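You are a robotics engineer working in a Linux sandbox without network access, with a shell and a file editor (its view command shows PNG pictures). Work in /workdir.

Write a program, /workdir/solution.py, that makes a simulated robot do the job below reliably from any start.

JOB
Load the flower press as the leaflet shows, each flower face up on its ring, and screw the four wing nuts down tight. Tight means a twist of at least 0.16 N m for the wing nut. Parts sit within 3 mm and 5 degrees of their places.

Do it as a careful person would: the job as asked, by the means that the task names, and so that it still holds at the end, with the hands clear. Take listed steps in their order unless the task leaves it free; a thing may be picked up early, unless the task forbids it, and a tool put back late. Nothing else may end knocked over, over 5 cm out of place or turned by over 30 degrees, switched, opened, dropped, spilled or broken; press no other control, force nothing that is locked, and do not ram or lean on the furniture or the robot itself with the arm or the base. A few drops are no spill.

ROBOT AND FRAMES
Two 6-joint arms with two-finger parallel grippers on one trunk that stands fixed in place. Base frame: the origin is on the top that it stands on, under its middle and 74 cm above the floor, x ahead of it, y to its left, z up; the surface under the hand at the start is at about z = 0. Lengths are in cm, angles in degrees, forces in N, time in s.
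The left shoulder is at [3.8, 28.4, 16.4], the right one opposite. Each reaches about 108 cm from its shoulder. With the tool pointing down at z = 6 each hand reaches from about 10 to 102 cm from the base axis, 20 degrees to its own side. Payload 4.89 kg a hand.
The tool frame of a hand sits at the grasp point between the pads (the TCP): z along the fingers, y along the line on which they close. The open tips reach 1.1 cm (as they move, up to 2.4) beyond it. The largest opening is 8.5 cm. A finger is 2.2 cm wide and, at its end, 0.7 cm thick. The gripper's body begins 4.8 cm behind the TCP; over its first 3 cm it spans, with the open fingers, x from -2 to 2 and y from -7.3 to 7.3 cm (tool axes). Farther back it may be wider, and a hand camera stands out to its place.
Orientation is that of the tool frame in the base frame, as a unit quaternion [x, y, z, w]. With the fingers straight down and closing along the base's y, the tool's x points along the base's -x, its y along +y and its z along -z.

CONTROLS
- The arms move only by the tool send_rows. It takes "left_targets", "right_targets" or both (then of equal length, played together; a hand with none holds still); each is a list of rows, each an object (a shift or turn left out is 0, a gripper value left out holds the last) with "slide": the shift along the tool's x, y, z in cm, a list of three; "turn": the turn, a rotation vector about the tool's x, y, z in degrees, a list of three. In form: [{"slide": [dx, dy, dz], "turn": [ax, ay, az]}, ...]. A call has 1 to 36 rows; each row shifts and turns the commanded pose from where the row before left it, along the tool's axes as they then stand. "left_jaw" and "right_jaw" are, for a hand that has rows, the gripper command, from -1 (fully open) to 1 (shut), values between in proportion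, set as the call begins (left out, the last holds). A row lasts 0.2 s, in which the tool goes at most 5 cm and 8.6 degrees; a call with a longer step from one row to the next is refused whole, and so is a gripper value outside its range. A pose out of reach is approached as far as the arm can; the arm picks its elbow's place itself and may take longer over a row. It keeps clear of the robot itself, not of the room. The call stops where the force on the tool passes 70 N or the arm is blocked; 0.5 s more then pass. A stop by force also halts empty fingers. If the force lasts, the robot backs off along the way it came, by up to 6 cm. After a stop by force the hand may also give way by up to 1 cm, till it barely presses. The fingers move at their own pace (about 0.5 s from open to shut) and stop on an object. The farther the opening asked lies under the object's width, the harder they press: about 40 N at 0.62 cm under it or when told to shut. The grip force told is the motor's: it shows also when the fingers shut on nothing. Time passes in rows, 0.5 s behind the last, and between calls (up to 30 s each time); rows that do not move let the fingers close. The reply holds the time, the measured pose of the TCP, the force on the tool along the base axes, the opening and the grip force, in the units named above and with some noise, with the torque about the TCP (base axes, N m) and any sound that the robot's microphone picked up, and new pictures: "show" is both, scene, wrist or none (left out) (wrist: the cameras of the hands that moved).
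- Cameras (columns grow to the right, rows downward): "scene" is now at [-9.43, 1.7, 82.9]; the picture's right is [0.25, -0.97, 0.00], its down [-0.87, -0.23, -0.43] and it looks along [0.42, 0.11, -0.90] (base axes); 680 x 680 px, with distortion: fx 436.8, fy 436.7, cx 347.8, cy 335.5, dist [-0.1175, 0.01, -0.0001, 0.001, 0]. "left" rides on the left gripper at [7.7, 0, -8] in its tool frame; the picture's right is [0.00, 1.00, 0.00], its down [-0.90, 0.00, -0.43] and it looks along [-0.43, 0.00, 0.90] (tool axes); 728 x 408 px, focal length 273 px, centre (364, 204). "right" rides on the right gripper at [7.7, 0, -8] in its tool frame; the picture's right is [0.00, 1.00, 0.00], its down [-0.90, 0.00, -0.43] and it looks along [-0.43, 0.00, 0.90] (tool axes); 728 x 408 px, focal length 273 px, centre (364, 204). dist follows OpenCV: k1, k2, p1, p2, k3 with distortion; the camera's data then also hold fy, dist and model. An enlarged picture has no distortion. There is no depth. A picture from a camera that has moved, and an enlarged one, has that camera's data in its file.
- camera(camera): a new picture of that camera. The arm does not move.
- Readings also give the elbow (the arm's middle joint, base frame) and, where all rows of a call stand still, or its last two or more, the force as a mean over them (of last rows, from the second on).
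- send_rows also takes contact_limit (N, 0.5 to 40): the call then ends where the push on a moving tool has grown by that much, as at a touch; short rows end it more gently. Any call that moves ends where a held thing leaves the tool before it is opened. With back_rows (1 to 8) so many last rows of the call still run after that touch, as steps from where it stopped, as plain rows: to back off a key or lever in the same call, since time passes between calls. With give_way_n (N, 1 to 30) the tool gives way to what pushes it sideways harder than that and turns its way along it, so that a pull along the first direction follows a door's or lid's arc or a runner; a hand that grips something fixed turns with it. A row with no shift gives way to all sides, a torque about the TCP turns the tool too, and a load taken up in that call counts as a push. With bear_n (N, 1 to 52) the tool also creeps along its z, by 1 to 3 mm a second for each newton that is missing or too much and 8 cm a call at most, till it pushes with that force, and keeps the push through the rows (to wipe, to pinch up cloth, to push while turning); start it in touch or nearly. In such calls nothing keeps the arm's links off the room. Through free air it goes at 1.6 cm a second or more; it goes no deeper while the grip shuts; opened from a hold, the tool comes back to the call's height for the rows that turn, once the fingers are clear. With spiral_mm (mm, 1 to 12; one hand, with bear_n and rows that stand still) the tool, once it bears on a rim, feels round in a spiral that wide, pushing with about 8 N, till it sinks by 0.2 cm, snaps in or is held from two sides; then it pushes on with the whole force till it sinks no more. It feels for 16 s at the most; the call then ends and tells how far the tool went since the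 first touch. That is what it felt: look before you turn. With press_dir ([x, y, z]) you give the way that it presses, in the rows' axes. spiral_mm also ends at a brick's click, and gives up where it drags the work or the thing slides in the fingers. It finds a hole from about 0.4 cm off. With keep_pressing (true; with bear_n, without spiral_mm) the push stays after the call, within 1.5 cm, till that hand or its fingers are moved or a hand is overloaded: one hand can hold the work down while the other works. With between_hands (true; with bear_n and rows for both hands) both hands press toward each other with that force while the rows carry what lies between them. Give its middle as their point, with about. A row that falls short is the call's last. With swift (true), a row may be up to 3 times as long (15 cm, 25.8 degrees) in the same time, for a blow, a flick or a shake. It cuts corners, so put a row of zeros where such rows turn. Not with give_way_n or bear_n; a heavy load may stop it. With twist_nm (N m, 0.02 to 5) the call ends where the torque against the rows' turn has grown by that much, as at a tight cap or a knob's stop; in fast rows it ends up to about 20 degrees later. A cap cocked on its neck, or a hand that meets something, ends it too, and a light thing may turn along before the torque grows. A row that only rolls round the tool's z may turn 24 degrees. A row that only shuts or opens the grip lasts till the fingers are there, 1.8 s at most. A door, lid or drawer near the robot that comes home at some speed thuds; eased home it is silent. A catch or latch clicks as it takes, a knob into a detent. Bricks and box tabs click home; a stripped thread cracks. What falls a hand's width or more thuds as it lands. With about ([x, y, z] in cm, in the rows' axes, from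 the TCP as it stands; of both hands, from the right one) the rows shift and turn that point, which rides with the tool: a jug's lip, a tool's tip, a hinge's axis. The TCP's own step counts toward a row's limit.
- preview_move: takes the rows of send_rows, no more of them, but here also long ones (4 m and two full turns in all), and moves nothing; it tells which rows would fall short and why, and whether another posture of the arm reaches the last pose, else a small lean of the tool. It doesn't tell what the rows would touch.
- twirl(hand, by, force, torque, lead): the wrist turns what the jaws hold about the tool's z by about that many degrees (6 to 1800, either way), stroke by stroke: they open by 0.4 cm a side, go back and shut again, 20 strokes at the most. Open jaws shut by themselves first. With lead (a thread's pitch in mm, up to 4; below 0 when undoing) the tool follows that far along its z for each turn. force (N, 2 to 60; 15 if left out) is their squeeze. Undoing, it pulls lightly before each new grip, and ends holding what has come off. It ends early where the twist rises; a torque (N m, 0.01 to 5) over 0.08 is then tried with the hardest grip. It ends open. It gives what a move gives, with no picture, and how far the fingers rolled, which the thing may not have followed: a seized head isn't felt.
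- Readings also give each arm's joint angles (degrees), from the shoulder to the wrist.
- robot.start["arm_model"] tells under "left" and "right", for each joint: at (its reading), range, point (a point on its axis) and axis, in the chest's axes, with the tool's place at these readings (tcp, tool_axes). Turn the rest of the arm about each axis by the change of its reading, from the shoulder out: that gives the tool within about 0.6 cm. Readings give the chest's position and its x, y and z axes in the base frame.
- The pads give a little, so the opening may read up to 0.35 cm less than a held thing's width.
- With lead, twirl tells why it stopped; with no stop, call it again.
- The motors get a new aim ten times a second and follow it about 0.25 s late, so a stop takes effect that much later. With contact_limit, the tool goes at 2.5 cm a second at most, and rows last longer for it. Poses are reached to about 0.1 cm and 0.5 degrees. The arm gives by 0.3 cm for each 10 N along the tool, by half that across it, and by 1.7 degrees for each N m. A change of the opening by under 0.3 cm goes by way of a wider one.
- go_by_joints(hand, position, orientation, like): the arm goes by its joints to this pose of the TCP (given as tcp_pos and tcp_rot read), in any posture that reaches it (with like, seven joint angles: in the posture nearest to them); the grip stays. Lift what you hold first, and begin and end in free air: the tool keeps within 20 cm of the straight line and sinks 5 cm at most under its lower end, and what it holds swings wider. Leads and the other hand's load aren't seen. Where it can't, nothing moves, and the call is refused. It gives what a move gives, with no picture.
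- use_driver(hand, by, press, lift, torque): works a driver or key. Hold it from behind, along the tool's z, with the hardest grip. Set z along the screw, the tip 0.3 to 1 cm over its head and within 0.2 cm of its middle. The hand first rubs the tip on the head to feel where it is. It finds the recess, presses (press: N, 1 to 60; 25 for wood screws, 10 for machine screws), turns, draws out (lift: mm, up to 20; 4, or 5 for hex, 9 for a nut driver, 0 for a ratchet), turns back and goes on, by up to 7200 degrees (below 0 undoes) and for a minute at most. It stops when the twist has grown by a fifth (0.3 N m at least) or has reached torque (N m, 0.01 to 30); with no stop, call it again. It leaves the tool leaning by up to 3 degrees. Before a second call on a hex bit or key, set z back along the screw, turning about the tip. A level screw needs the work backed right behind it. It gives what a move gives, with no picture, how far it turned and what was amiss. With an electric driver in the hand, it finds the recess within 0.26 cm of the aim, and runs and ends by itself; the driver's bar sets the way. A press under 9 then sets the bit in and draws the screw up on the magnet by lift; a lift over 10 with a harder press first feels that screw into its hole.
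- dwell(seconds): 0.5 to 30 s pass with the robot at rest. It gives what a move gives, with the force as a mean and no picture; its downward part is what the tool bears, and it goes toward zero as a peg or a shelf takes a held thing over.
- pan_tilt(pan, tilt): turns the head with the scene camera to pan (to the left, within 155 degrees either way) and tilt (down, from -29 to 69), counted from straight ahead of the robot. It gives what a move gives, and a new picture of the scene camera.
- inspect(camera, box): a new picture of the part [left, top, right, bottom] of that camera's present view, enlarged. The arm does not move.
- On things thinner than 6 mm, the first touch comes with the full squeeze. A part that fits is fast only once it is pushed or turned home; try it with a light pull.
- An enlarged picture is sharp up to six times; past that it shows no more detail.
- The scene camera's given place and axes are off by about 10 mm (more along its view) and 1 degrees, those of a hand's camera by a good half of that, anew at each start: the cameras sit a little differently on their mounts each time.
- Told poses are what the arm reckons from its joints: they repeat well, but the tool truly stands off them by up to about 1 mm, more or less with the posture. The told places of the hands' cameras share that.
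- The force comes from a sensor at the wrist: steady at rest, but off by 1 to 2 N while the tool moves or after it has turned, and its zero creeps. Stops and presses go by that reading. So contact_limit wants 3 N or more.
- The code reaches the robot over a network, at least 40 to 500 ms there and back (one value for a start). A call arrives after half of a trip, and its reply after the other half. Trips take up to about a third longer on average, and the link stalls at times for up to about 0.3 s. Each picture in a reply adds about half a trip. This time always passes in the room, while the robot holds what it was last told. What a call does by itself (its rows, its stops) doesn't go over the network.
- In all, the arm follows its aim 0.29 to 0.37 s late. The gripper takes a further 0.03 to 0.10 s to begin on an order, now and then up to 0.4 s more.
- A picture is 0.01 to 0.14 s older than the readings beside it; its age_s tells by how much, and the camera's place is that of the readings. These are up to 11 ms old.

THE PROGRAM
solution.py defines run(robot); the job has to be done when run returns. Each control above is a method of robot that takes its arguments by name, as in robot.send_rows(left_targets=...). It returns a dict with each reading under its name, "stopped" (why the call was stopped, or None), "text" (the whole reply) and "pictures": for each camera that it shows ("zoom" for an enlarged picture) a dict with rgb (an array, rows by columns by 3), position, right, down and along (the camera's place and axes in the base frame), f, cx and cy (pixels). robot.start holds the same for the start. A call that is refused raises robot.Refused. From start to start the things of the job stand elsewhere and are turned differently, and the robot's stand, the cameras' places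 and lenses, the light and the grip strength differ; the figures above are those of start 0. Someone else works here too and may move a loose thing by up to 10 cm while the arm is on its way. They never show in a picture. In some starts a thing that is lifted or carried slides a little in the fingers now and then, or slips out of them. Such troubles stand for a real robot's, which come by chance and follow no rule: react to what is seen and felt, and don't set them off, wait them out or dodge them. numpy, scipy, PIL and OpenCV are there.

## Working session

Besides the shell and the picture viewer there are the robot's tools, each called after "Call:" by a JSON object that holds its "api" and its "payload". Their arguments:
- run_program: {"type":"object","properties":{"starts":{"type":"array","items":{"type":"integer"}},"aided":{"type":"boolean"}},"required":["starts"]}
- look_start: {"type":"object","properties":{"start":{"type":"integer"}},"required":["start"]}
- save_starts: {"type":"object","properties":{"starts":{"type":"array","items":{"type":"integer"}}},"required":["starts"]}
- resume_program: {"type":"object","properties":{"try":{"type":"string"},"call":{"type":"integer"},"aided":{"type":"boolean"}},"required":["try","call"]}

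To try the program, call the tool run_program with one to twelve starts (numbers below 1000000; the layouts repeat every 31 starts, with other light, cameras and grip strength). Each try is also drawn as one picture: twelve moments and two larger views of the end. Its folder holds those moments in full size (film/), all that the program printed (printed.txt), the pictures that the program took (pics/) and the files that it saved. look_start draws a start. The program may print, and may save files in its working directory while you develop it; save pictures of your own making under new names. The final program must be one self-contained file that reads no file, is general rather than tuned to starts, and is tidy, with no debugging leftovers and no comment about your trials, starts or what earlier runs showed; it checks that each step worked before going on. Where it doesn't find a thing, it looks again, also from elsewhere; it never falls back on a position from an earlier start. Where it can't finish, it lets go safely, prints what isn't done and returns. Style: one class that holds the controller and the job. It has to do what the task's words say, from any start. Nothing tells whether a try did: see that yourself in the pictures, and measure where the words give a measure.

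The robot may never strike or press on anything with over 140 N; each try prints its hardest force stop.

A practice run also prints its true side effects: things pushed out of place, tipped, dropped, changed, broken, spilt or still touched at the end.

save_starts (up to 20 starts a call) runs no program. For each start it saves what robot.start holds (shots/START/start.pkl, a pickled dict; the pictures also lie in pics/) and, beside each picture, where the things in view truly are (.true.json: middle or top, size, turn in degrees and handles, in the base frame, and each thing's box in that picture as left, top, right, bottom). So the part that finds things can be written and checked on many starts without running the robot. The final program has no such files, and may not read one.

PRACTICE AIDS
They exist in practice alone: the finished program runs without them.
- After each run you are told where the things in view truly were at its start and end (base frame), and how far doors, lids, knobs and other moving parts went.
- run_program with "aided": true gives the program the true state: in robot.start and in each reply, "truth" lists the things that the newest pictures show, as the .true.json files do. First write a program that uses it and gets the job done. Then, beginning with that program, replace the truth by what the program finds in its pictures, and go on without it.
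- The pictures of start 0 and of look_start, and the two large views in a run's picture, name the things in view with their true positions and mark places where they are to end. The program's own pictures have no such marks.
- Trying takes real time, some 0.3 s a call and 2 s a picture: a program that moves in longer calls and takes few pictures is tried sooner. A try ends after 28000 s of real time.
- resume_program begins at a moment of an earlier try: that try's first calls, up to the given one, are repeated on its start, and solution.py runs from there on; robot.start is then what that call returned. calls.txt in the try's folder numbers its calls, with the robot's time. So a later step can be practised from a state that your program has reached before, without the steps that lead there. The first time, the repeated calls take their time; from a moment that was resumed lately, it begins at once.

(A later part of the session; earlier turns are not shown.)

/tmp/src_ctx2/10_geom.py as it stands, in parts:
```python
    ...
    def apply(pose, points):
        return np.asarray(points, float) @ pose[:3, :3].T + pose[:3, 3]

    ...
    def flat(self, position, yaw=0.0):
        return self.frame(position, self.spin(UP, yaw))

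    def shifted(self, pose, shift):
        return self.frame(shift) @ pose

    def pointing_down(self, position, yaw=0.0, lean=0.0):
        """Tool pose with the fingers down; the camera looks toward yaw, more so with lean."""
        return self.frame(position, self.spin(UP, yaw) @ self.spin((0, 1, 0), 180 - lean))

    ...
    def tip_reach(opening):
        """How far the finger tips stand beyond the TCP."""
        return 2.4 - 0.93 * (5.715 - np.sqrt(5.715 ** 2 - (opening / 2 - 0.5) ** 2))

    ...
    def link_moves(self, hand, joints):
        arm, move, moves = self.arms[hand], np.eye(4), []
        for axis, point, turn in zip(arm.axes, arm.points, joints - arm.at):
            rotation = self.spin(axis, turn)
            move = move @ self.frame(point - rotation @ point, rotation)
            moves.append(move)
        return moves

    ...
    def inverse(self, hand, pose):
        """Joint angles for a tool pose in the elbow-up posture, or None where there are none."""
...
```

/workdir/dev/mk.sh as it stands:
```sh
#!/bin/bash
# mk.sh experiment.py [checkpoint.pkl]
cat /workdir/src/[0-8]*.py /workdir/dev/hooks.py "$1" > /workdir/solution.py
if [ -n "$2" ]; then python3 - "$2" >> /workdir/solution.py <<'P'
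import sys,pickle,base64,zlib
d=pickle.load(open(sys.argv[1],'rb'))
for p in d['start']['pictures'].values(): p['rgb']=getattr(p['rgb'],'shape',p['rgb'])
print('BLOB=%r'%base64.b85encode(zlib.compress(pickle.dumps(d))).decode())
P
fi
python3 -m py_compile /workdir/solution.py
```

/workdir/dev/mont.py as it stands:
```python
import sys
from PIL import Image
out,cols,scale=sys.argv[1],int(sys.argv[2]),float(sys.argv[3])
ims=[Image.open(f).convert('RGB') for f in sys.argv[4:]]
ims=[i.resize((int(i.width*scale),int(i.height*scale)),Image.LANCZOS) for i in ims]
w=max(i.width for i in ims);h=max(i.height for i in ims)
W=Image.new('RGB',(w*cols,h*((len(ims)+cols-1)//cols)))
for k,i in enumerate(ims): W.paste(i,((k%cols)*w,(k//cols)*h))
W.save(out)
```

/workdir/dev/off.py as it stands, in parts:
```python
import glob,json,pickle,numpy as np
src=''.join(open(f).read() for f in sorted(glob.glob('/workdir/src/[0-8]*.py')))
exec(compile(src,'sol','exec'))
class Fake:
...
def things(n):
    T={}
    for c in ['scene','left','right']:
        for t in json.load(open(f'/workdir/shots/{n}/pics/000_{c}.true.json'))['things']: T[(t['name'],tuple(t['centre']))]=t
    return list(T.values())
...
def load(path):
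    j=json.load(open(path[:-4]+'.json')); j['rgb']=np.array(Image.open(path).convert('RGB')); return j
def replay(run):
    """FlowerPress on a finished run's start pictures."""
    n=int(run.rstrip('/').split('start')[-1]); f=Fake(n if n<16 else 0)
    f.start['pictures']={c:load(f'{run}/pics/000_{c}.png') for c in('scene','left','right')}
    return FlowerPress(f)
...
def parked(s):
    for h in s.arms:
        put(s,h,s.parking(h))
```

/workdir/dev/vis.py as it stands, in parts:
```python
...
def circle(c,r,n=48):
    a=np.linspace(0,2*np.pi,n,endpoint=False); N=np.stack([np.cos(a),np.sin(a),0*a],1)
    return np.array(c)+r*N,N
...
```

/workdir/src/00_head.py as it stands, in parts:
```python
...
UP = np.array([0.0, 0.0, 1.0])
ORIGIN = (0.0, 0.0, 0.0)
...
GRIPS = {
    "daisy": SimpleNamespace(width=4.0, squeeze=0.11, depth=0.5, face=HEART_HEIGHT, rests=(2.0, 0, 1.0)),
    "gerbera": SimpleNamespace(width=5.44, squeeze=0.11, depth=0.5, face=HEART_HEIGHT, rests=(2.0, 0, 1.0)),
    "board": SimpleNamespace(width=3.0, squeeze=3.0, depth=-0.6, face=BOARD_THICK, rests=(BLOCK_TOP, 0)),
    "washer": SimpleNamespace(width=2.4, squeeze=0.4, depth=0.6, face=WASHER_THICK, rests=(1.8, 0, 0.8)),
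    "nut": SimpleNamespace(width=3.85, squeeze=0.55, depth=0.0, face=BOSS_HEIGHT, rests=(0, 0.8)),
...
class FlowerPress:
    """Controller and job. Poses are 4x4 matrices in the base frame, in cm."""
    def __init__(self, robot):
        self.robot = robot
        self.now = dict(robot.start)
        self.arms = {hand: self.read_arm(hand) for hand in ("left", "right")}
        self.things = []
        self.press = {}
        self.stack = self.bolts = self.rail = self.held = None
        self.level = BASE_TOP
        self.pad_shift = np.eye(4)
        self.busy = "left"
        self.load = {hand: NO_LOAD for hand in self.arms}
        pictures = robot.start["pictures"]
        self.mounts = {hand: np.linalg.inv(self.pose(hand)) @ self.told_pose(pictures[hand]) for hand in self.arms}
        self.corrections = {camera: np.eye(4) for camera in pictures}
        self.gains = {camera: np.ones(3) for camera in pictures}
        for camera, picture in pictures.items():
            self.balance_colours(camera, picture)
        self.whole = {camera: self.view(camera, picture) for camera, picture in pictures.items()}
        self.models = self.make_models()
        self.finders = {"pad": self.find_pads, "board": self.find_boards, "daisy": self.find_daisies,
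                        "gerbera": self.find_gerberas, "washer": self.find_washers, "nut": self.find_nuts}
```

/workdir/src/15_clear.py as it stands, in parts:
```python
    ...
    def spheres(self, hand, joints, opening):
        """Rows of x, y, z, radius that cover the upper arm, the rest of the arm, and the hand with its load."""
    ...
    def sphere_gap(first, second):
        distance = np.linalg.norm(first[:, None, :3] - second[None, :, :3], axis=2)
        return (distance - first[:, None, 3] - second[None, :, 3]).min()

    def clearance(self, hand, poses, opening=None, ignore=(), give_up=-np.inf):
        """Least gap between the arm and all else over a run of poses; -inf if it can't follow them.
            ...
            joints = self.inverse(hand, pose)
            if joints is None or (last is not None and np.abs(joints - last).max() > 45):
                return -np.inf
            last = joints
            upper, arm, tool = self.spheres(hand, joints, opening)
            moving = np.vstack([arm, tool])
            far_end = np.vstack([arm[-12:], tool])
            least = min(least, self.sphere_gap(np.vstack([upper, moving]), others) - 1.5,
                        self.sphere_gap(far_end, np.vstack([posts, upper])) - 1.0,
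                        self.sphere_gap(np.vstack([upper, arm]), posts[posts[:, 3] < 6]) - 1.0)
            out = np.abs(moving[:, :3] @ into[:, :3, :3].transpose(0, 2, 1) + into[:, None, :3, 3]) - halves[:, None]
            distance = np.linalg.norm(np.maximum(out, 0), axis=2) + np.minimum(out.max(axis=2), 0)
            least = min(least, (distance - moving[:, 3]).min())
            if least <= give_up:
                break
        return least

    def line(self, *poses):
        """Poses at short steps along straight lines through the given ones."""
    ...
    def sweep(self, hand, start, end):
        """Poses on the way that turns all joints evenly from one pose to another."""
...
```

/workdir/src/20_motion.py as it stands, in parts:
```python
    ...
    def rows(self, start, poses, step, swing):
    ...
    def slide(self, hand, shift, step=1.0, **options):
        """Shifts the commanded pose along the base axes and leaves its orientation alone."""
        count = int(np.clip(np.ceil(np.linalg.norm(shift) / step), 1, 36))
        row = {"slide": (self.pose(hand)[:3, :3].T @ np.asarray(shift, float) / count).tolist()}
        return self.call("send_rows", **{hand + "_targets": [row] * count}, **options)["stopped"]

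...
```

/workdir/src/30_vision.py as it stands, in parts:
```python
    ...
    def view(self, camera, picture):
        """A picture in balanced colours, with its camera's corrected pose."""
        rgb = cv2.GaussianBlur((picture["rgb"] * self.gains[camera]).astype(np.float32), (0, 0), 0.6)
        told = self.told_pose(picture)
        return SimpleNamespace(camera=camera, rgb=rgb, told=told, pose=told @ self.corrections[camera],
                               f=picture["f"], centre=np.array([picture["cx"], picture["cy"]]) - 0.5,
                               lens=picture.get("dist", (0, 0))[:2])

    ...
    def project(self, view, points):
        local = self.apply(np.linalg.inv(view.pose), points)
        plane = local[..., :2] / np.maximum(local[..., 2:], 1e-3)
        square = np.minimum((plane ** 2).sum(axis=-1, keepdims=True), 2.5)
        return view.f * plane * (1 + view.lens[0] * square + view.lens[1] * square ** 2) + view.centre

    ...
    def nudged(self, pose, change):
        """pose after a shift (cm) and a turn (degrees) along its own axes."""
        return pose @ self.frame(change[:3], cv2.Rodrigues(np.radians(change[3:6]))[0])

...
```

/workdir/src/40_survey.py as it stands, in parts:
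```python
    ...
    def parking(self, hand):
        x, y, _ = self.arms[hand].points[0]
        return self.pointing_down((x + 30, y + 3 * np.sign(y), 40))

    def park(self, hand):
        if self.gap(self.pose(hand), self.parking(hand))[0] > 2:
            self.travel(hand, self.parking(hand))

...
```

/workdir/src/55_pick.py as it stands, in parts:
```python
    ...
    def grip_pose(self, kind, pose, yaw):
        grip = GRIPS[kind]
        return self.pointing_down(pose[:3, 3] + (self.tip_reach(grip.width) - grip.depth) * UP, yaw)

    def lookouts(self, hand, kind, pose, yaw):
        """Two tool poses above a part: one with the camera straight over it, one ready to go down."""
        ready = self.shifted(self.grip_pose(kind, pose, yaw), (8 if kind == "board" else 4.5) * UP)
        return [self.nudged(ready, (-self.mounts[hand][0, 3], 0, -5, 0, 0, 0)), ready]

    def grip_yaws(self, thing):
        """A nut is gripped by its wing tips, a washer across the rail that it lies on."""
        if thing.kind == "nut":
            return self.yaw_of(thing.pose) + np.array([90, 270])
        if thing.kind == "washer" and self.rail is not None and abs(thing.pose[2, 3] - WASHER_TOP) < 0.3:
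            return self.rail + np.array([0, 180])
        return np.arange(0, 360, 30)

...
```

Call:
{"api": "run_program", "payload": {"starts": [3,11]}}

```text
start 3: the program ran to its end; ended at 15 s after 4 calls; force stops 0; side effects: none; picture: runs/042_start3/film.png
truly, at the start (base frame, cm): blotter pad middle [19.7, 20.2, 2.9], turned -107.0 degrees; blotter pad middle [23.6, 46.1, 2.9], turned -57.0 degrees; blotter pad middle [46.6, 33.3, 2.9], turned -107.0 degrees; daisy head middle [45.2, 15.1, 2.3], turned -90.0 degrees; daisy head middle [45.2, 7.9, 2.3], turned -90.0 degrees; daisy head middle [45.3, 0.7, 2.3], turned -90.0 degrees; daisy head middle [45.3, -6.5, 2.3], turned -90.0 degrees; gerbera head middle [45.4, -14.5, 2.3], turned -90.0 degrees; press top board middle [32.7, -14.3, 4.6], turned -87.0 degrees; washer middle [26.4, -30.3, 1.9], turned -90.0 degrees; washer middle [31.4, -30.4, 1.9], turned -90.0 degrees; washer middle [36.4, -30.4, 1.9], turned -90.0 degrees; washer middle [41.4, -30.4, 1.9], turned -90.0 degrees; wing nut middle [46.1, -21.2, 1.0], turned -21.0 degrees; wing nut middle [16.0, -9.0, 1.0], turned 30.0 degrees; wing nut middle [32.0, -42.5, 1.0], turned 82.0 degrees
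truly, at the end (base frame, cm): blotter pad middle [23.6, 46.1, 2.9], turned -57.0 degrees; blotter pad middle [46.6, 33.3, 2.9], turned -107.0 degrees; daisy head middle [45.2, 15.1, 2.3], turned -90.0 degrees; daisy head middle [45.2, 7.9, 2.3], turned -90.0 degrees; daisy head middle [45.3, 0.7, 2.3], turned -90.0 degrees; daisy head middle [45.3, -6.5, 2.3], turned -90.0 degrees; gerbera head middle [45.4, -14.5, 2.3], turned -90.0 degrees; press top board middle [32.7, -14.3, 4.6], turned -87.0 degrees; washer middle [31.4, -30.4, 1.9], turned -90.0 degrees; washer middle [36.4, -30.4, 1.9], turned -90.0 degrees; washer middle [41.4, -30.4, 1.9], turned -90.0 degrees; wing nut middle [46.1, -21.2, 1.0], turned -21.0 degrees; leaflet middle [61.2, -11.2, 13.3], turned -90.0 degrees; parts board middle [33.9, -33.2, 0.9], turned -90.0 degrees; peg board middle [45.3, 0.3, 1.0], turned -90.0 degrees
[[-170.0, 170.0], [-95.0, 112.0], [2.0, 164.0], [-66.0, 273.0], [-170.0, 170.0], [-175.0, 175.0]] [[-170.0, 170.0], [-95.0, 112.0], [2.0, 164.0], [-66.0, 273.0], [-170.0, 170.0], [-175.0, 175.0]]

start 11: the program ran to its end; ended at 14 s after 4 calls; force stops 0; side effects: none; picture: runs/042_start11/film.png
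truly, at the start (base frame, cm): blotter pad middle [24.1, -1.5, 2.9], turned -59.0 degrees; blotter pad middle [15.8, 19.8, 2.9], turned -102.0 degrees; blotter pad middle [46.9, 8.6, 2.9], turned -61.0 degrees; daisy head middle [46.2, -7.4, 2.3], turned -89.0 degrees; daisy head middle [46.3, -14.6, 2.3], turned -89.0 degrees; daisy head middle [46.4, -21.8, 2.3], turned -89.0 degrees; daisy head middle [46.5, -29.0, 2.3], turned -89.0 degrees; gerbera head middle [46.5, -37.0, 2.3], turned -89.0 degrees; press top board middle [30.4, -35.5, 4.6], turned -94.0 degrees; washer middle [25.8, -55.8, 1.9], turned -91.0 degrees; washer middle [30.8, -55.9, 1.9], turned -91.0 degrees; washer middle [35.8, -56.0, 1.9], turned -91.0 degrees; washer middle [40.8, -56.1, 1.9], turned -91.0 degrees; wing nut middle [17.0, -29.2, 1.0], turned -36.0 degrees; wing nut middle [20.7, -48.6, 1.0], turned 29.0 degrees; wing nut middle [43.2, -48.6, 1.0], turned -83.0 degrees
truly, at the end (base frame, cm): blotter pad middle [24.1, -1.5, 2.9], turned -59.0 degrees; blotter pad middle [15.8, 19.8, 2.9], turned -102.0 degrees; blotter pad middle [46.9, 8.6, 2.9], turned -61.0 degrees; daisy head middle [46.2, -7.4, 2.3], turned -89.0 degrees; daisy head middle [46.3, -14.6, 2.3], turned -89.0 degrees; daisy head middle [46.4, -21.8, 2.3], turned -89.0 degrees; daisy head middle [46.5, -29.0, 2.3], turned -89.0 degrees; gerbera head middle [46.5, -37.0, 2.3], turned -89.0 degrees; press top board middle [30.4, -35.5, 4.6], turned -94.0 degrees; washer middle [25.8, -55.8, 1.9], turned -91.0 degrees; washer middle [30.8, -55.9, 1.9], turned -91.0 degrees; washer middle [35.8, -56.0, 1.9], turned -91.0 degrees; washer middle [40.8, -56.1, 1.9], turned -91.0 degrees; wing nut middle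 [20.7, -48.6, 1.0], turned 29.0 degrees; wing nut middle [43.2, -48.6, 1.0], turned -83.0 degrees; wing nut middle [54.4, -55.0, 1.0], turned 107.0 degrees
[[-170.0, 170.0], [-95.0, 112.0], [2.0, 164.0], [-66.0, 273.0], [-170.0, 170.0], [-175.0, 175.0]] [[-170.0, 170.0], [-95.0, 112.0], [2.0, 164.0], [-66.0, 273.0], [-170.0, 170.0], [-175.0, 175.0]]
```

```bash
cd /workdir; ls runs/042_start3/pics; python3 dev/mont.py /tmp/m.png 4 0.45 runs/042_start3/pics/00[1-4]_scene.png runs/042_start11/pics/00[1-4]_scene.png; sed -n 101,110p runs/041_start2/text.txt | cut -c1-500
```

```text
000_left.json
000_left.png
000_right.json
000_right.png
000_scene.json
000_scene.png
001_scene.json
001_scene.png
002_scene.json
002_scene.png
003_scene.json
003_scene.png
004_scene.json
004_scene.png
#101 preview_move {'left_targets': 36} l=None j=None w=None F=None every row is in reach
#102 preview_move {'left_targets': 24} l=None j=None w=None F=None every row is in reach
#103 send_rows {'left_targets': 22, 'left_jaw': 0.05882352941176472} l=[28.58, 37.77, 8.76] j=[-41.0, -8.2, 0.0, 139.1, 86.9, 79.0, 101.6] w=4.05 F=[-1.6, -0.2, 0.7] left joints allow a turn about the tool's z of: [270.0, -70.0]
#104 inspect {'camera': 'left', 'box': [199, 74, 599, 297]} 1.82 times; it has an f, cx and cy of its own
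#105 send_rows {'left_targets': 3, 'contact_limit': 10} l=[28.57, 38.05, 3.69] j=[-42.1, -0.5, 0.0, 143.2, 98.8, 78.9, 100.6] w=4.05 F=[-0.2, 0.1, 0.3] left joints allow a turn about the tool's z of: [270.0, -70.0]
#106 send_rows {'left_targets': 4, 'contact_limit': 8} l=[27.16, 35.8, 3.75] j=[-39.8, -3.4, 0.0, 145.8, 98.7, 78.3, 102.4] w=4.05 F=[0.5, 0.2, -0.2] left joints allow a turn about the tool's z of: [270.0, -70.0]
#107 send_rows {'left_targets': 7} l=[26.76, 35.19, 7.4] j=[-42.3, 7.7, 0.0, 137.6, 79.9, 76.6, 96.0] w=4.05 F=[0.6, -0.1, -0.8] left joints allow a turn about the tool's z of: [270.0, -80.0]
#108 send_rows {'left_targets': 1, 'left_jaw': 1.0} l=[26.78, 35.2, 7.36] j=[-42.3, 7.8, 0.0, 137.6, 80.0, 76.6, 96.0] w=0.69 F=[0.6, -0.2, -0.7] left_mean force: [0.94, -0.28, -0.66] | right_mean force: [0.22, 0.14, 0.44] | left joints allow a turn about the tool's z of: [270.0, -80.0]
#109 send_rows {'left_targets': 4} l=[26.85, 35.32, 13.2] j=[-42.3, -2.1, 0.0, 134.1, 68.4, 76.7, 94.6] w=1.24 F=[0.4, 3.2, -16.2] left joints allow a turn about the tool's z of: [270.0, -80.0] | the left upper arm leant on something, up to 14 N
#110 send_rows {'left_targets': 1, 'left_jaw': 0.05882352941176472} l=[26.69, 35.09, 13.33] j=[-42.5, -1.2, 0.0, 134.1, 67.5, 76.5, 96.1] w=3.96 F=[0.4, -0.4, -0.9] left_mean force: [0.89, 0.44, -4.06] | right_mean force: [0.24, 0.06, 0.63] | left joints allow a turn about the tool's z of: [270.0, -80.0] | the left upper arm leant on something, up to 14 N
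```

View /tmp/m.png

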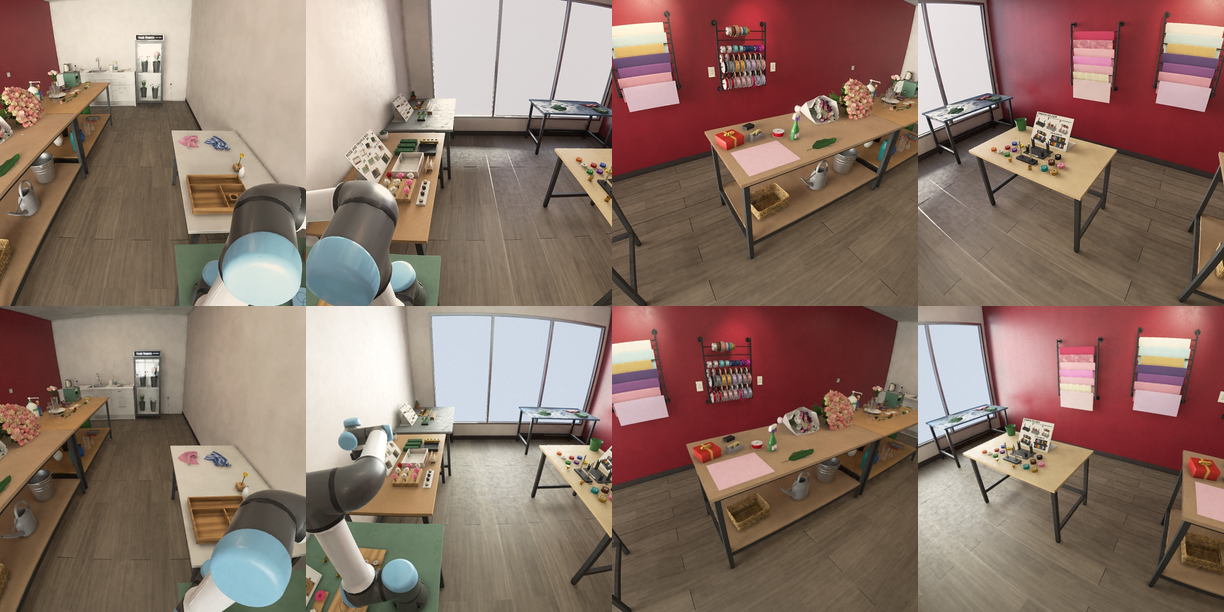

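```bash
cd /workdir; python3 - <<'P'
exec(open('dev/off.py').read())
for n in range(16):
    T=things(n)
    from collections import Counter
    print(n,dict(Counter(t['name'].split()[-1] for t in T)))
    print('   nuts',[(round(t['centre'][0]),round(t['centre'][1]),round(t['centre'][2],1)) for t in T if t['name']=='wing nut'],'pads',[(round(t['centre'][0]),round(t['centre'][1])) for t in T if 'pad' in t['name']],'w',[(round(t['centre'][0]),round(t['centre'][1])) for t in T if t['name']=='washer'][::3],'b',[(round(t['centre'][0]),round(t['centre'][1])) for t in T if 'top board' in t['name']])
print([ (t['name'],t['centre'],t.get('size'),t['yaw']) for t in things(0) if t['name'] not in('washer','wing nut','daisy head','blotter pad')])
P
sed -n 4p runs/041_start3/log.txt; sed -n 4p runs/041_start5/log.txt
```

```text
0 {'pad': 3, 'head': 5, 'board': 1, 'washer': 4, 'nut': 3}
   nuts [(44, -35, 1.0), (54, -27, 1.0), (11, -23, 1.0)] pads [(25, 32), (26, 52), (48, 42)] w [(25, -22), (40, -22)] b [(24, -8)]
1 {'pad': 3, 'head': 5, 'board': 2, 'washer': 4, 'nut': 1, 'leaflet': 1}
   nuts [(34, -16, 1.0)] pads [(21, 22), (27, 46), (50, 30)] w [(32, -34), (47, -37)] b [(18, -13)]
2 {'pad': 3, 'head': 5, 'board': 1, 'washer': 4, 'nut': 3}
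   nuts [(41, -17, 1.0), (38, -37, 1.0), (30, -40, 1.0)] pads [(24, 31), (30, 56), (49, 36)] w [(20, -23), (36, -23)] b [(24, -8)]
3 {'pad': 3, 'head': 5, 'board': 1, 'washer': 4, 'nut': 3}
   nuts [(46, -21, 1.0), (16, -9, 1.0), (32, -42, 1.0)] pads [(20, 20), (24, 46), (47, 33)] w [(26, -30), (41, -30)] b [(33, -14)]
4 {'pad': 3, 'head': 5, 'board': 1, 'washer': 4, 'nut': 3}
   nuts [(20, -33, 1.0), (46, -24, 1.0), (5, -10, 1.0)] pads [(21, 30), (24, 51), (48, 40)] w [(24, -21), (39, -20)] b [(32, -4)]
5 {'pad': 3, 'head': 5, 'board': 1, 'washer': 4, 'nut': 3}
   nuts [(42, -38, 1.8), (19, 0, 1.0), (11, -17, 1.0)] pads [(15, 22), (26, 46), (53, 29)] w [(29, -32), (44, -32)] b [(32, -14)]
6 {'pad': 3, 'head': 5, 'board': 1, 'washer': 4, 'nut': 3}
   nuts [(48, -23, 1.0), (43, -32, 1.0), (52, -42, 1.0)] pads [(17, 21), (22, 46), (44, 34)] w [(21, -31), (36, -31)] b [(22, -15)]
7 {'pad': 3, 'head': 5, 'board': 1, 'washer': 4, 'nut': 3}
   nuts [(39, -6, 1.0), (33, -30, 1.8), (46, -23, 1.0)] pads [(27, 30), (25, 53), (52, 40)] w [(24, -31), (37, -23)] b [(23, -7)]
8 {'pad': 3, 'head': 5, 'board': 1, 'washer': 4, 'nut': 3}
   nuts [(45, -22, 1.0), (52, -25, 1.0), (33, -10, 1.0)] pads [(20, 26), (26, 56), (52, 39)] w [(20, -22), (34, -26)] b [(20, -5)]
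9 {'pad': 3, 'head': 5, 'board': 1, 'washer': 4, 'nut': 3}
   nuts [(47, -37, 1.0), (34, -6, 1.0), (39, -19, 1.0)] pads [(23, 28), (22, 51), (44, 37)] w [(25, -28), (40, -29)] b [(21, -12)]
10 {'pad': 3, 'head': 5, 'board': 1, 'washer': 4, 'nut': 3}
   nuts [(36, -16, 1.0), (21, -6, 1.0), (47, -42, 1.0)] pads [(24, 25), (28, 44), (50, 29)] w [(25, -32), (40, -32)] b [(22, -19)]
11 {'pad': 3, 'head': 5, 'board': 1, 'washer': 4, 'nut': 3}
   nuts [(17, -29, 1.0), (21, -49, 1.0), (43, -49, 1.0)] pads [(24, -2), (16, 20), (47, 9)] w [(26, -56), (41, -56)] b [(30, -36)]
12 {'pad': 3, 'head': 5, 'board': 1, 'washer': 3, 'nut': 4}
   nuts [(10, -7, 1.0), (7, -21, 1.0), (55, -40, 1.0), (45, -27, 1.0)] pads [(19, 18), (30, 43), (48, 30)] w [(28, -33)] b [(32, -18)]
13 {'pad': 3, 'head': 5, 'board': 1, 'washer': 4, 'nut': 3}
   nuts [(50, -27, 1.0), (9, -6, 1.0), (38, -24, 1.0)] pads [(16, 20), (38, 51), (51, 33)] w [(20, -30), (34, -33)] b [(30, -12)]
14 {'pad': 3, 'head': 5, 'board': 1, 'washer': 4, 'nut': 3}
   nuts [(45, -19, 1.0), (55, -31, 1.0), (47, -27, 1.0)] pads [(18, 26), (21, 51), (52, 38)] w [(24, -20), (40, -21)] b [(32, -6)]
15 {'pad': 3, 'head': 5, 'board': 1, 'washer': 4, 'nut': 3}
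   nuts [(44, -17, 1.0), (52, -30, 1.0), (28, -31, 1.8)] pads [(26, 32), (20, 54), (49, 40)] w [(27, -24), (42, -26)] b [(23, -5)]
[('gerbera head', [46.1, -10.5, 2.3], [5.5, 5.5, 0.5], -91.0), ('press top board', [24.1, -7.6, 4.6], [16.0, 16.0, 4.2], -68.0)]
[141s #100] [('pot', 65, 56), ('leaflet', 52, -12), ('wall', 71, -12), ('stack', 30, 3), ('bolts', 30, 3), ('pad', 47, 33), ('pad', 24, 46), ('board', 33, -14), ('daisy', 45, 8), ('daisy', 45, 15), ('daisy', 45, -6), ('daisy', 45, 1), ('gerbera', 45, -14), ('washer', 27, -31), ('washer', 41, -30), ('washer', 36, -31), ('washer', 31, -31), ('nut', 14, -20), ('nut', 16, -9), ('nut', 32, -41), ('nut', 46, -21), ('pad', 20, 20)] 180.0
[144s #100] [('pot', 60, 53), ('leaflet', 51, -11), ('wall', 70, -11), ('stack', 30, 3), ('bolts', 30, 3), ('pad', 53, 29), ('pad', 15, 22), ('pad', 26, 46), ('board', 32, -13), ('daisy', 46, -8), ('daisy', 46, -1), ('daisy', 46, 7), ('daisy', 46, 14), ('gerbera', 46, -16), ('washer', 34, -32), ('washer', 39, -32), ('washer', 43, -32), ('washer', 29, -32), ('nut', 11, -17), ('nut', 19, 1), ('nut', 36, -45), ('nut', 42, -39)] -1.909
```

```bash
cd /workdir; cat > dev/e17.py <<'P'
import re
def run(robot):
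    s=FlowerPress(robot)
    for h in s.arms: s.slide(h,(0,0,max(0,38-s.pose(h)[2,3])),step=4)
    for h in s.arms: s.park(h)
    rng=np.random.default_rng(int(s.now['t']*1000))
    data=[]
    h='right'
    for k in range(420):
        while True:
            if k%2: 
                r=rng.uniform(16,34); a=np.radians(rng.uniform(-40,100))
                pose=s.pointing_down((6+r*np.cos(a),-42+r*np.sin(a),rng.uniform(3,22)),rng.uniform(0,360))
            else:
                r=rng.uniform(10,45); a=np.radians(rng.uniform(-40,100))
                pose=s.pointing_down((6+r*np.cos(a),-42+r*np.sin(a),rng.uniform(3,15)),rng.uniform(0,360),rng.uniform(40,68))@s.flat(ORIGIN,rng.choice([90,-90]))
            if k%7==0:
                r=rng.uniform(8,22); a=np.radians(rng.uniform(-120,60))
                pose=s.pointing_down((r*np.cos(a),r*np.sin(a),rng.uniform(3,22)),rng.uniform(0,360))
            j=s.inverse(h,pose)
            if j is None: continue
            c=s.clearance(h,[pose],4.0,('table',))
            if not -2.5<c<4: continue
            way=s.sweep(h,s.pose(h),s.shifted(pose,UP*(30-pose[2,3])))
            if len(way)>2 and s.clearance(h,way,4.0,('table',))>0: break
        way=way[1::3]+[way[-1],s.shifted(pose,UP*4),pose]
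        try: t=robot.preview_move(right_targets=s.rows(s.pose(h),way,np.inf,np.inf))['text']
        except robot.Refused as e: continue
        data.append((pose,j,c,len(way),t))
    pickle.dump(data,open('prev.pkl','wb'))
P
dev/mk.sh dev/e17.py
```

```text
(no output)
```

Call:
{"api": "run_program", "payload": {"starts": [0]}}

```text
start 0: the program ran to its end; ended at 41 s after 426 calls; force stops 0; side effects: none; picture: runs/043_start0/film.png
truly, at the start (base frame, cm): blotter pad middle [25.0, 32.4, 2.9], turned -75.0 degrees; blotter pad middle [25.8, 52.3, 2.9], turned -108.0 degrees; blotter pad middle [48.2, 42.5, 2.9], turned -101.0 degrees; daisy head middle [46.7, 19.1, 2.3], turned -91.0 degrees; daisy head middle [46.5, 11.9, 2.3], turned -91.0 degrees; daisy head middle [46.4, 4.7, 2.3], turned -91.0 degrees; daisy head middle [46.2, -2.5, 2.3], turned -91.0 degrees; gerbera head middle [46.1, -10.5, 2.3], turned -91.0 degrees; press top board middle [24.1, -7.6, 4.6], turned -68.0 degrees; washer middle [25.0, -22.2, 1.9], turned -90.0 degrees; washer middle [30.0, -22.2, 1.9], turned -90.0 degrees; washer middle [35.0, -22.2, 1.9], turned -90.0 degrees; washer middle [40.0, -22.2, 1.9], turned -90.0 degrees; wing nut middle [43.5, -34.9, 1.0], turned 174.0 degrees; wing nut middle [53.5, -26.6, 1.0], turned -13.0 degrees; wing nut middle [10.9, -22.8, 1.0], turned 160.0 degrees
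truly, at the end (base frame, cm): blotter pad middle [25.0, 32.4, 2.9], turned -75.0 degrees; blotter pad middle [25.8, 52.3, 2.9], turned -108.0 degrees; blotter pad middle [48.2, 42.5, 2.9], turned -101.0 degrees; daisy head middle [46.7, 19.1, 2.3], turned -91.0 degrees; daisy head middle [46.5, 11.9, 2.3], turned -91.0 degrees; daisy head middle [46.4, 4.7, 2.3], turned -91.0 degrees; daisy head middle [46.2, -2.5, 2.3], turned -91.0 degrees; gerbera head middle [46.1, -10.5, 2.3], turned -91.0 degrees; press top board middle [24.1, -7.6, 4.6], turned -68.0 degrees; washer middle [25.0, -22.2, 1.9], turned -90.0 degrees; washer middle [30.0, -22.2, 1.9], turned -90.0 degrees; washer middle [35.0, -22.2, 1.9], turned -90.0 degrees; washer middle [40.0, -22.2, 1.9], turned -90.0 degrees; wing nut middle [43.5, -34.9, 1.0], turned 174.0 degrees; wing nut middle [53.5, -26.6, 1.0], turned -13.0 degrees; wing nut middle [10.9, -22.8, 1.0], turned 160.0 degrees
```

```bash
cd /workdir; cat > dev/o10.py <<'P'
exec(open('dev/off.py').read())
import re
s=FlowerPress(Fake(0)); parked(s); h='right'
D=pickle.load(open('runs/043_start0/prev.pkl','rb'))
def gaps(j):
    arm,moves=s.arms[h],s.link_moves(h,j); P=[]
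    for link,a,b,r in arm.links:
        pts=np.linspace(a,b,int(np.linalg.norm(b-a)/1)+2); P.append(np.c_[s.apply(moves[link],pts),np.full(len(pts),r)])
    tool=s.spheres(h,j,8.5)[2]
    foot=np.array([(6,-42,z,7.0) for z in range(2,18,2)]); pole=np.array([(0,0,z,5.0) for z in range(2,80,2)])
    A=dict(fore=P[2],w1=P[3],w2=P[4],w3=P[5],tool=tool); B=dict(foot=foot,sh=P[0],up=P[1],pole=pole)
    g={a+'-'+b:s.sphere_gap(A[a],B[b]) for a in A for b in B if (a,b)!=('fore','up')}
    for a in('w3','tool'): g[a+'-fore']=s.sphere_gap(A[a],P[2])
    return g
rows=[]
for pose,j,c,n,t in D:
    m=re.search(r'fall short: row ([\d, ]+)',t); bad=[int(x) for x in m.group(1).replace(' ','').strip(',').split(',')] if m else []
    if bad and min(bad)<n-1: continue
    g=gaps(j); k=min(g,key=g.get); rows.append((k,g[k],bool(bad),c,j,t))
print(len(rows),len(D))
for k in sorted({r[0] for r in rows}):
    R=[r for r in rows if r[0]==k]
    print(k,'ok',np.round(sorted(r[1] for r in R if not r[2])[:12],1).tolist(),'bad',np.round(sorted(r[1] for r in R if r[2])[-12:],1).tolist(),len(R))
print([(np.round(a,1),np.round(b,1),r) for _,a,b,r in s.arms[h].links]); print(s.arms[h].points)
for r in rows:
    if r[2] and r[1]>2.5: print(r[0],round(r[1],1),r[4],r[5][25:130])
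P
python3 dev/o10.py
```

```text
418 420
fore-pole ok [4.8, 5.5, 6.0, 6.1, 6.9, 7.3] bad [] 6
tool-foot ok [2.2, 2.6, 2.8, 3.2, 3.2, 3.2, 3.4, 3.4, 3.6, 4.2, 4.2, 4.3] bad [-0.5, -0.5, -0.4, -0.3, 0.2, 0.5, 0.7, 1.0, 1.3, 1.3, 1.6, 1.7] 30
tool-fore ok [-0.6, 2.2, 3.3, 3.4] bad [] 4
tool-pole ok [0.5, 0.7, 0.8, 0.8, 0.9, 0.9, 1.0, 1.0, 1.0, 1.1, 1.1, 1.2] bad [] 63
tool-sh ok [1.3, 1.6, 1.7, 2.0, 2.0, 2.1, 2.1, 2.2, 2.2, 2.2, 2.2, 2.3] bad [1.9, 1.9, 2.1, 2.2, 2.3, 2.4, 2.4, 2.4, 2.5, 2.7, 2.9, 3.3] 160
w1-pole ok [4.4] bad [] 1
w2-pole ok [1.1, 1.1, 1.1, 1.3, 1.3, 1.3, 1.4, 1.5, 1.7, 1.8, 1.8, 2.0] bad [] 32
w2-sh ok [1.6, 2.3, 4.7] bad [0.0, 1.1] 5
w2-up ok [0.3, 0.3, 0.4, 0.4, 0.5, 0.5, 0.6, 0.7, 0.8, 0.9, 0.9, 0.9] bad [0.2, 0.6, 1.2, 1.4, 2.4] 69
w3-fore ok [2.2, 3.5, 4.0, 4.1, 4.9, 5.0, 5.0, 5.2, 5.3, 5.7, 5.7, 5.8] bad [2.9] 38
w3-pole ok [1.8, 2.4, 3.4] bad [] 3
w3-sh ok [4.9] bad [-1.2, -1.1, -0.9] 4
w3-up ok [-1.2, 0.8, 4.0] bad [] 3
[(array([  6. , -42. ,  16.4]), array([  5.3, -26.8,  16.4]), 6.5), (array([  5.4, -28.2,  16.4]), array([  0.2, -28.5,  58.6]), 6.0), (array([  0.8, -41.5,  58.6]), array([ 40. , -39.7,  57.5]), 4.5), (array([ 40.2, -43.7,  57.5]), array([ 39.4, -27. ,  57.5]), 4.2), (array([ 35.4, -27.2,  57.5]), array([ 49.4, -26.5,  57.5]), 4.2), (array([ 49.4, -26.5,  61.5]), array([ 49.4, -26.6,  44.8]), 4.0)]
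[[  6.   -42.    16.41]
 [  5.35 -28.22  16.41]
 [  0.85 -41.54  58.6 ]
 [ 39.99 -39.69  57.51]
 [ 39.39 -27.01  57.51]
 [ 49.41 -26.57  47.54]]
w3-fore 2.9 [ 10.67  18.68 148.65 142.31 154.89  27.28] rt: row 6, 7 (row 6: the arm would meet the robot's body; short by 20.6 cm and 2.0 degrees; another postu
tool-sh 2.7 [-64.95  -0.99 141.27  86.66  87.61 -88.23] rt: row 6, 7 (row 6: the arm would meet the robot's body; short by 7.8 cm and 0.0 degrees; another postur
tool-sh 2.9 [-68.21  -6.79 142.78  90.06  93.51  86.62] rt: row 9, 10 (row 9: the arm would meet the robot's body; short by 6.6 cm and 0.0 degrees; another postu
tool-sh 3.3 [-88.45  12.45 139.36  84.31  80.75 -86.18] rt: row 6, 7 (row 6: the arm would meet the robot's body; short by 10.4 cm and 0.0 degrees; another postu
```

```bash
cd /workdir; python3 - <<'P'
def sub(p,a,b,n=1):
    p='/workdir/src/'+p; s=open(p).read(); assert s.count(a)>=1,(p,a); open(p,'w').write(s.replace(a,b) if n==0 else s.replace(a,b,n))
sub('40_survey.py','''        x, y, _ = self.arms[hand].points[0]
        return self.pointing_down((x + 30, y + 3 * np.sign(y), 40))
''','''        """Where a hand waits: high up, and swung outward as far as the other hand needs."""
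        x, y, _ = self.arms[hand].points[0]
        swung = self.flat((x, y, 0), np.sign(y) * self.swing)
        return swung @ self.pointing_down((30 + self.swing / 4.5, 3 * np.sign(y), 40))
''')
sub('00_head.py','''        self.busy = "left"
''','''        self.busy, self.swing = "left", 0
''')
sub('15_clear.py','''                        self.sphere_gap(far_end, np.vstack([posts, upper])) - 1.0,
''','''                        self.sphere_gap(far_end, np.vstack([posts, upper])) - 1.0,
                        self.sphere_gap(tool[:9], np.vstack([posts[:4], upper])) - 2.3,
''')
P
cat > dev/o11.py <<'P'
exec(open('dev/off.py').read())
from multiprocessing import Pool
s=FlowerPress(Fake(0)); parked(s)
def cell(p):
    out=[]
    for ny in range(0,180,30):
        th=SimpleNamespace(kind='nut',pose=s.flat((*p,1),ny)); s.things=[th]; got='.'
        for ch,hand,sw in (('r','right',0),('l','left',0),('9','left',90),('6','left',160),('4','left',45)):
            s.swing=sw
            if any(s.clearance(hand,s.line(*s.lookouts(hand,'nut',th.pose,yaw),s.grip_pose('nut',th.pose,yaw)),5,(th,'table','parked'),0)>0 for yaw in s.grip_yaws(th)): got=ch;break
        out.append(got)
    return ''.join(out)
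ys=range(6,-64,-4); xs=range(34,2,-3)
with Pool(8) as P: R=P.map(cell,[(x,y) for x in xs for y in ys])
print('   ',' '.join(f'{y:6d}' for y in ys))
for i,x in enumerate(xs): print(f'{x:3d}',' '.join(R[i*len(ys):(i+1)*len(ys)]))
P
nproc; time python3 dev/o11.py
```

```text
2multiprocessing.pool.RemoteTraceback: 
"""
Traceback (most recent call last):
  File "/workdir/dev/o11.py", line 10, in cell
    if any(s.clearance(hand,s.line(*s.lookouts(hand,'nut',th.pose,yaw),s.grip_pose('nut',th.pose,yaw)),5,(th,'table','parked'),0)>0 for yaw in s.grip_yaws(th)): got=ch;break
       ~~~^^^^^^^^^^^^^^^^^^^^^^^^^^^^^^^^^^^^^^^^^^^^^^^^^^^^^^^^^^^^^^^^^^^^^^^^^^^^^^^^^^^^^^^^^^^^^^^^^^^^^^^^^^^^^^^^^^^^^^^^^^^^^^^^^^^^^^^^^^^^^^^^^^^^^
  File "/workdir/dev/o11.py", line 10, in <genexpr>
    if any(s.clearance(hand,s.line(*s.lookouts(hand,'nut',th.pose,yaw),s.grip_pose('nut',th.pose,yaw)),5,(th,'table','parked'),0)>0 for yaw in s.grip_yaws(th)): got=ch;break
           ~~~~~~~~~~~^^^^^^^^^^^^^^^^^^^^^^^^^^^^^^^^^^^^^^^^^^^^^^^^^^^^^^^^^^^^^^^^^^^^^^^^^^^^^^^^^^^^^^^^^^^^^^^^^^^^^^^^^^^
  File "sol", line 272, in clearance
  File "sol", line 245, in spheres
  File "sol", line 190, in link_moves
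TypeError: unsupported operand type(s) for -: 'NoneType' and 'float'
"""

The above exception was the direct cause of the following exception:

Traceback (most recent call last):
  File "/workdir/dev/o11.py", line 14, in <module>
    with Pool(8) as P: R=P.map(cell,[(x,y) for x in xs for y in ys])
                         ~~~~~^^^^^^^^^^^^^^^^^^^^^^^^^^^^^^^^^^^^^^
TypeError: unsupported operand type(s) for -: 'NoneType' and 'float'

real	0m2.958s
user	0m5.255s
sys	0m0.164s
```

```bash
cd /workdir; sed -i "s/('6','left',160)/('6','left',145)/; s/Pool(8)/Pool(2)/" dev/o11.py; time python3 dev/o11.py
```

```text
         6      2     -2     -6    -10    -14    -18    -22    -26    -30    -34    -38    -42    -46    -50    -54    -58    -62
 34 rrrrrr rrrrrr rrrrrr rrrrrr rrrrrr rrrrrr rrrrrr rrrrrr rrrrrr rrrrrr rrrrrr rrrrrr rrrrrr rrrrrr rrrrrr rrrrrr rrrrrr rrrrrr
 31 rrrrrr rrrrrr rrrrrr rrrrrr rrrrrr rrrrrr rrrrrr rrrrrr rrrrrr rrrrrr rrrrrr rrrrrr rrrrrr rrrrrr rrrrrr rrrrrr rrrrrr rrrrrr
 28 rrrrrr rrrrrr rrrrrr rrrrrr rrrrrr rrrrrr rrrrrr rrrrrr rrrrrr rrrrrr ...... ...... ...... ...... ...... rrrrrr rrrrrr rrrrrr
 25 rrrrrr rrrrrr rrrrrr rrrrrr rrrrrr rrrrrr rrrrrr rrrrrr rrrrrr ...... ...... ...... ...... ...... ...... ...... rrrrrr rrrrrr
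 22 rrrrrr rrrrrr rrrrrr rrrrrr rrrrrr rrrrrr rrrrrr rrrrrr 9.9999 ...... ...... ...... ...... ...... ...... ...... ...... rrrrrr
 19 rrrrrr rrrrrr rrrrrr rrrrrr rrrrrr rrrrrr rrrrrr rrrrrr 9.9999 ...... ...... ...... ...... ...... ...... ...... ...... rrrrrr
 16 rrrrrr rrrrrr rrrrrr rrrrrr rrrrrr rrrrrr rrrrrr 999999 9.9999 ...... ...... ...... ...... ...... ...... ...... ...... ......
 13 lll..l rrr..r rr..rr rr..rr rrrrrr rrrrrr rrrrrr 999999 ..999. ...... ...... ...... ...... ...... ...... ...... ...... ......
 10 ...... ...... ...... ...... r..rrr rrrrrr rrrrrr 999999 ..999. ...... ...... ...... ...... ...... ...... ...... ...... ......
  7 ...... ...... ...... ...... ...r.. r.rrrr rrrrrr ...... ...99. ...... ...... ...... ...... ...... ...... ...... ...... ......
  4 ...... ...... ...... ...... ...... ..rrr. rrrrrr ...... ...99. ...... ...... ...... ...... ...... ...... ...... ...... ......
real	0m9.765s
user	0m18.090s
sys	0m0.106s
```

```bash
cd /workdir; cat > dev/o11.py <<'P'
exec(open('dev/off.py').read())
from multiprocessing import Pool
s=FlowerPress(Fake(0)); parked(s)
def gp(kind,pose,yaw,lean):
    g=GRIPS[kind]; return s.nudged(s.pointing_down(pose[:3,3],yaw,lean),(0,0,g.depth-s.tip_reach(g.width),0,0,0))
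def path(hand,th,yaw,lean):
    g=gp('nut',th.pose,yaw,lean); r=s.shifted(g,4.5*UP)
    if lean==0: return [s.nudged(r,(-7.7,0,-5,0,0,0)),r,g]
    return [s.nudged(r,(0,0,-5,0,0,0)),r,g]
def cell(p):
    out=[]
    for ny in range(0,180,30):
        th=SimpleNamespace(kind='nut',pose=s.flat((*p,1),ny)); s.things=[th]; got='.'
        for ch,hand,sw,lean in (('r','right',0,0),('1','right',0,-15),('+','right',0,15),('3','right',0,-30),('4','right',0,-45),('#','right',0,30),('%','right',0,45),('l','left',90,0),('L','left',145,0),('a','left',90,-30),('A','left',145,-30),('b','left',90,30),('B','left',145,30)):
            s.swing=sw
            if any(s.clearance(hand,s.line(*path(hand,th,yaw,lean)),5,(th,'table','parked'),0)>0 for yaw in s.grip_yaws(th)): got=ch;break
        out.append(got)
    return ''.join(out)
ys=range(2,-64,-4); xs=range(28,2,-3)
with Pool(2) as P: R=P.map(cell,[(x,y) for x in xs for y in ys])
print('   ',' '.join(f'{y:6d}' for y in ys))
for i,x in enumerate(xs): print(f'{x:3d}',' '.join(R[i*len(ys):(i+1)*len(ys)]))
P
time python3 dev/o11.py
```

```text
         2     -2     -6    -10    -14    -18    -22    -26    -30    -34    -38    -42    -46    -50    -54    -58    -62
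 28 rrrrrr rrrrrr rrrrrr rrrrrr rrrrrr rrrrrr rrrrrr rrrrrr rrrrrr 111111 311111 411111 111111 111111 rrrrrr rrrrrr rrrrrr
 25 rrrrrr rrrrrr rrrrrr rrrrrr rrrrrr rrrrrr rrrrrr rrrrrr 111111 3+3111 3+3111 .4+113 +31113 +11113 111111 rrrrrr rrrrrr
 22 rrrrrr rrrrrr rrrrrr rrrrrr rrrrrr rrrrrr rrrrrr 111111 14+311 3.4+11 4.4++3 ..++33 .4++34 43+134 31113+ 111111 rrrrrr
 19 rrrrrr rrrrrr rrrrrr rrrrrr rrrrrr rrrrrr rrrrrr 13+311 34.4+1 3..433 4..433 ..4434 ..433. .4334. 4+134# 31113+ rrrrrr
 16 rrrrrr rrrrrr rrrrrr rrrrrr rrrrrr rrrrrr 111111 13%4+1 3..4+3 4..#44 ...%4. ...%.. ..%4.. .4434. 4+334. 31134+ 111111
 13 rrr11r rr11rr rr11rr rrrrrr rrrrrr rrrrrr 113+11 134l3+ 3...44 ....%4 ...... ...... ...... .%4... 4434.. +113.4 1113+3
 10 a3+++3 3++++3 1+++14 r11rrr rrrrrr rrrrrr 113+31 +34l4+ 4...#4 ...... ...... ...... ...... ...... 4434.. ++34.4 1113+3
  7 ...+4. ..++.. ++++4. a++r3+ rarrrr rrrrrr 113#+1 +33ll+ ##..a# ...... ...... ...... ...... ...... 444... +33..+ 1114+3
  4 ...... ...... .+4... a++131 aarrr1 rrrrrr 1114+3 +334l+ #44.a. ...... ...... ...... ...... ...... 44...4 +34.4+ 113#31
real	0m10.801s
user	0m20.415s
sys	0m0.118s
```

```bash
cd /workdir; python3 - <<'P'
exec(open('dev/off.py').read())
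s=replay('runs/041_start0')
fs=sorted(glob.glob('runs/041_start0/pics/*_left.png')+glob.glob('runs/041_start0/pics/*_right.png')+glob.glob('runs/041_start0/pics/*_scene.png'))
out=[]
for f in fs[:14]:
    cam=f.split('_')[-1][:-4]; v=s.view(cam,load(f)); p=s.project(v,np.array([[0,0,0.],[0,0,20]])); print(f,v.pose[:3,3],p.round())
P
```

```text
runs/041_start0/pics/000_left.png [44.35 20.83 34.85] [[      -93.     -1011.]
 [ -5660678. -12673974.]]
runs/041_start0/pics/000_right.png [ 41.72 -26.63  41.27] [[   749.   -592.]
 [  7759. -12728.]]
runs/041_start0/pics/000_scene.png [-9.43  1.7  82.9 ] [[369. 488.]
 [376. 473.]]
runs/041_start0/pics/008_scene.png [-9.43  1.7  82.9 ] [[369. 488.]
 [376. 473.]]
runs/041_start0/pics/049_right.png [34.9   5.31 44.32] [[393. 417.]
 [418. 593.]]
runs/041_start0/pics/055_right.png [18.46 -5.43 44.15] [[399.  89.]
 [427.  -5.]]
runs/041_start0/pics/060_right.png [ 38.17 -19.02  44.27] [[128.  85.]
 [-67. -13.]]
runs/041_start0/pics/104_left.png [34.42 21.3  43.61] [[500. 417.]
 [614. 599.]]
runs/041_start0/pics/109_left.png [18.31 30.57 43.52] [[174.  86.]
 [ 11. -12.]]
runs/041_start0/pics/113_left.png [38.79 44.88 43.5 ] [[ 605.  -87.]
 [ 815. -338.]]
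runs/041_start0/pics/656_right.png [33.36 17.21 34.28] [[ 549.  -26.]
 [ 804. -346.]]
runs/041_start0/pics/667_right.png [33.32 17.03 34.23] [[ 552.  -31.]
 [ 819. -364.]]
runs/041_start0/pics/678_right.png [33.32 17.04 34.21] [[ 552.  -31.]
 [ 820. -365.]]
runs/041_start0/pics/690_right.png [33.18 17.03 34.19] [[ 550.  -29.]
 [ 814. -359.]]
```

```bash
cd /workdir; python3 - <<'P'
exec(open('dev/off.py').read())
s=replay('runs/041_start0'); ims=[]
for f in ['055_right','109_left']:
    d=load(f'runs/041_start0/pics/{f}.png'); v=s.view(f[4:],d); im=d['rgb'].copy()
    for r,z,c in ((5,0,(255,0,0)),(3,5,(255,255,0)),(3,12,(255,255,0))):
        a=np.linspace(0,6.28,30); 
        for p in s.project(v,np.c_[r*np.cos(a),r*np.sin(a),np.full(30,z)]): cv2.circle(im,tuple(int(x) for x in p),1,c,-1)
    for cy in (42,-42):
        for p in s.project(v,np.c_[6+7.5*np.cos(a),cy+7.5*np.sin(a),np.full(30,0)]): cv2.circle(im,tuple(int(x) for x in p),1,(255,0,0),-1)
    ims.append(im[:260])
Image.fromarray(np.vstack(ims)).save('/tmp/m.png')
P
```

```text
(no output)
```

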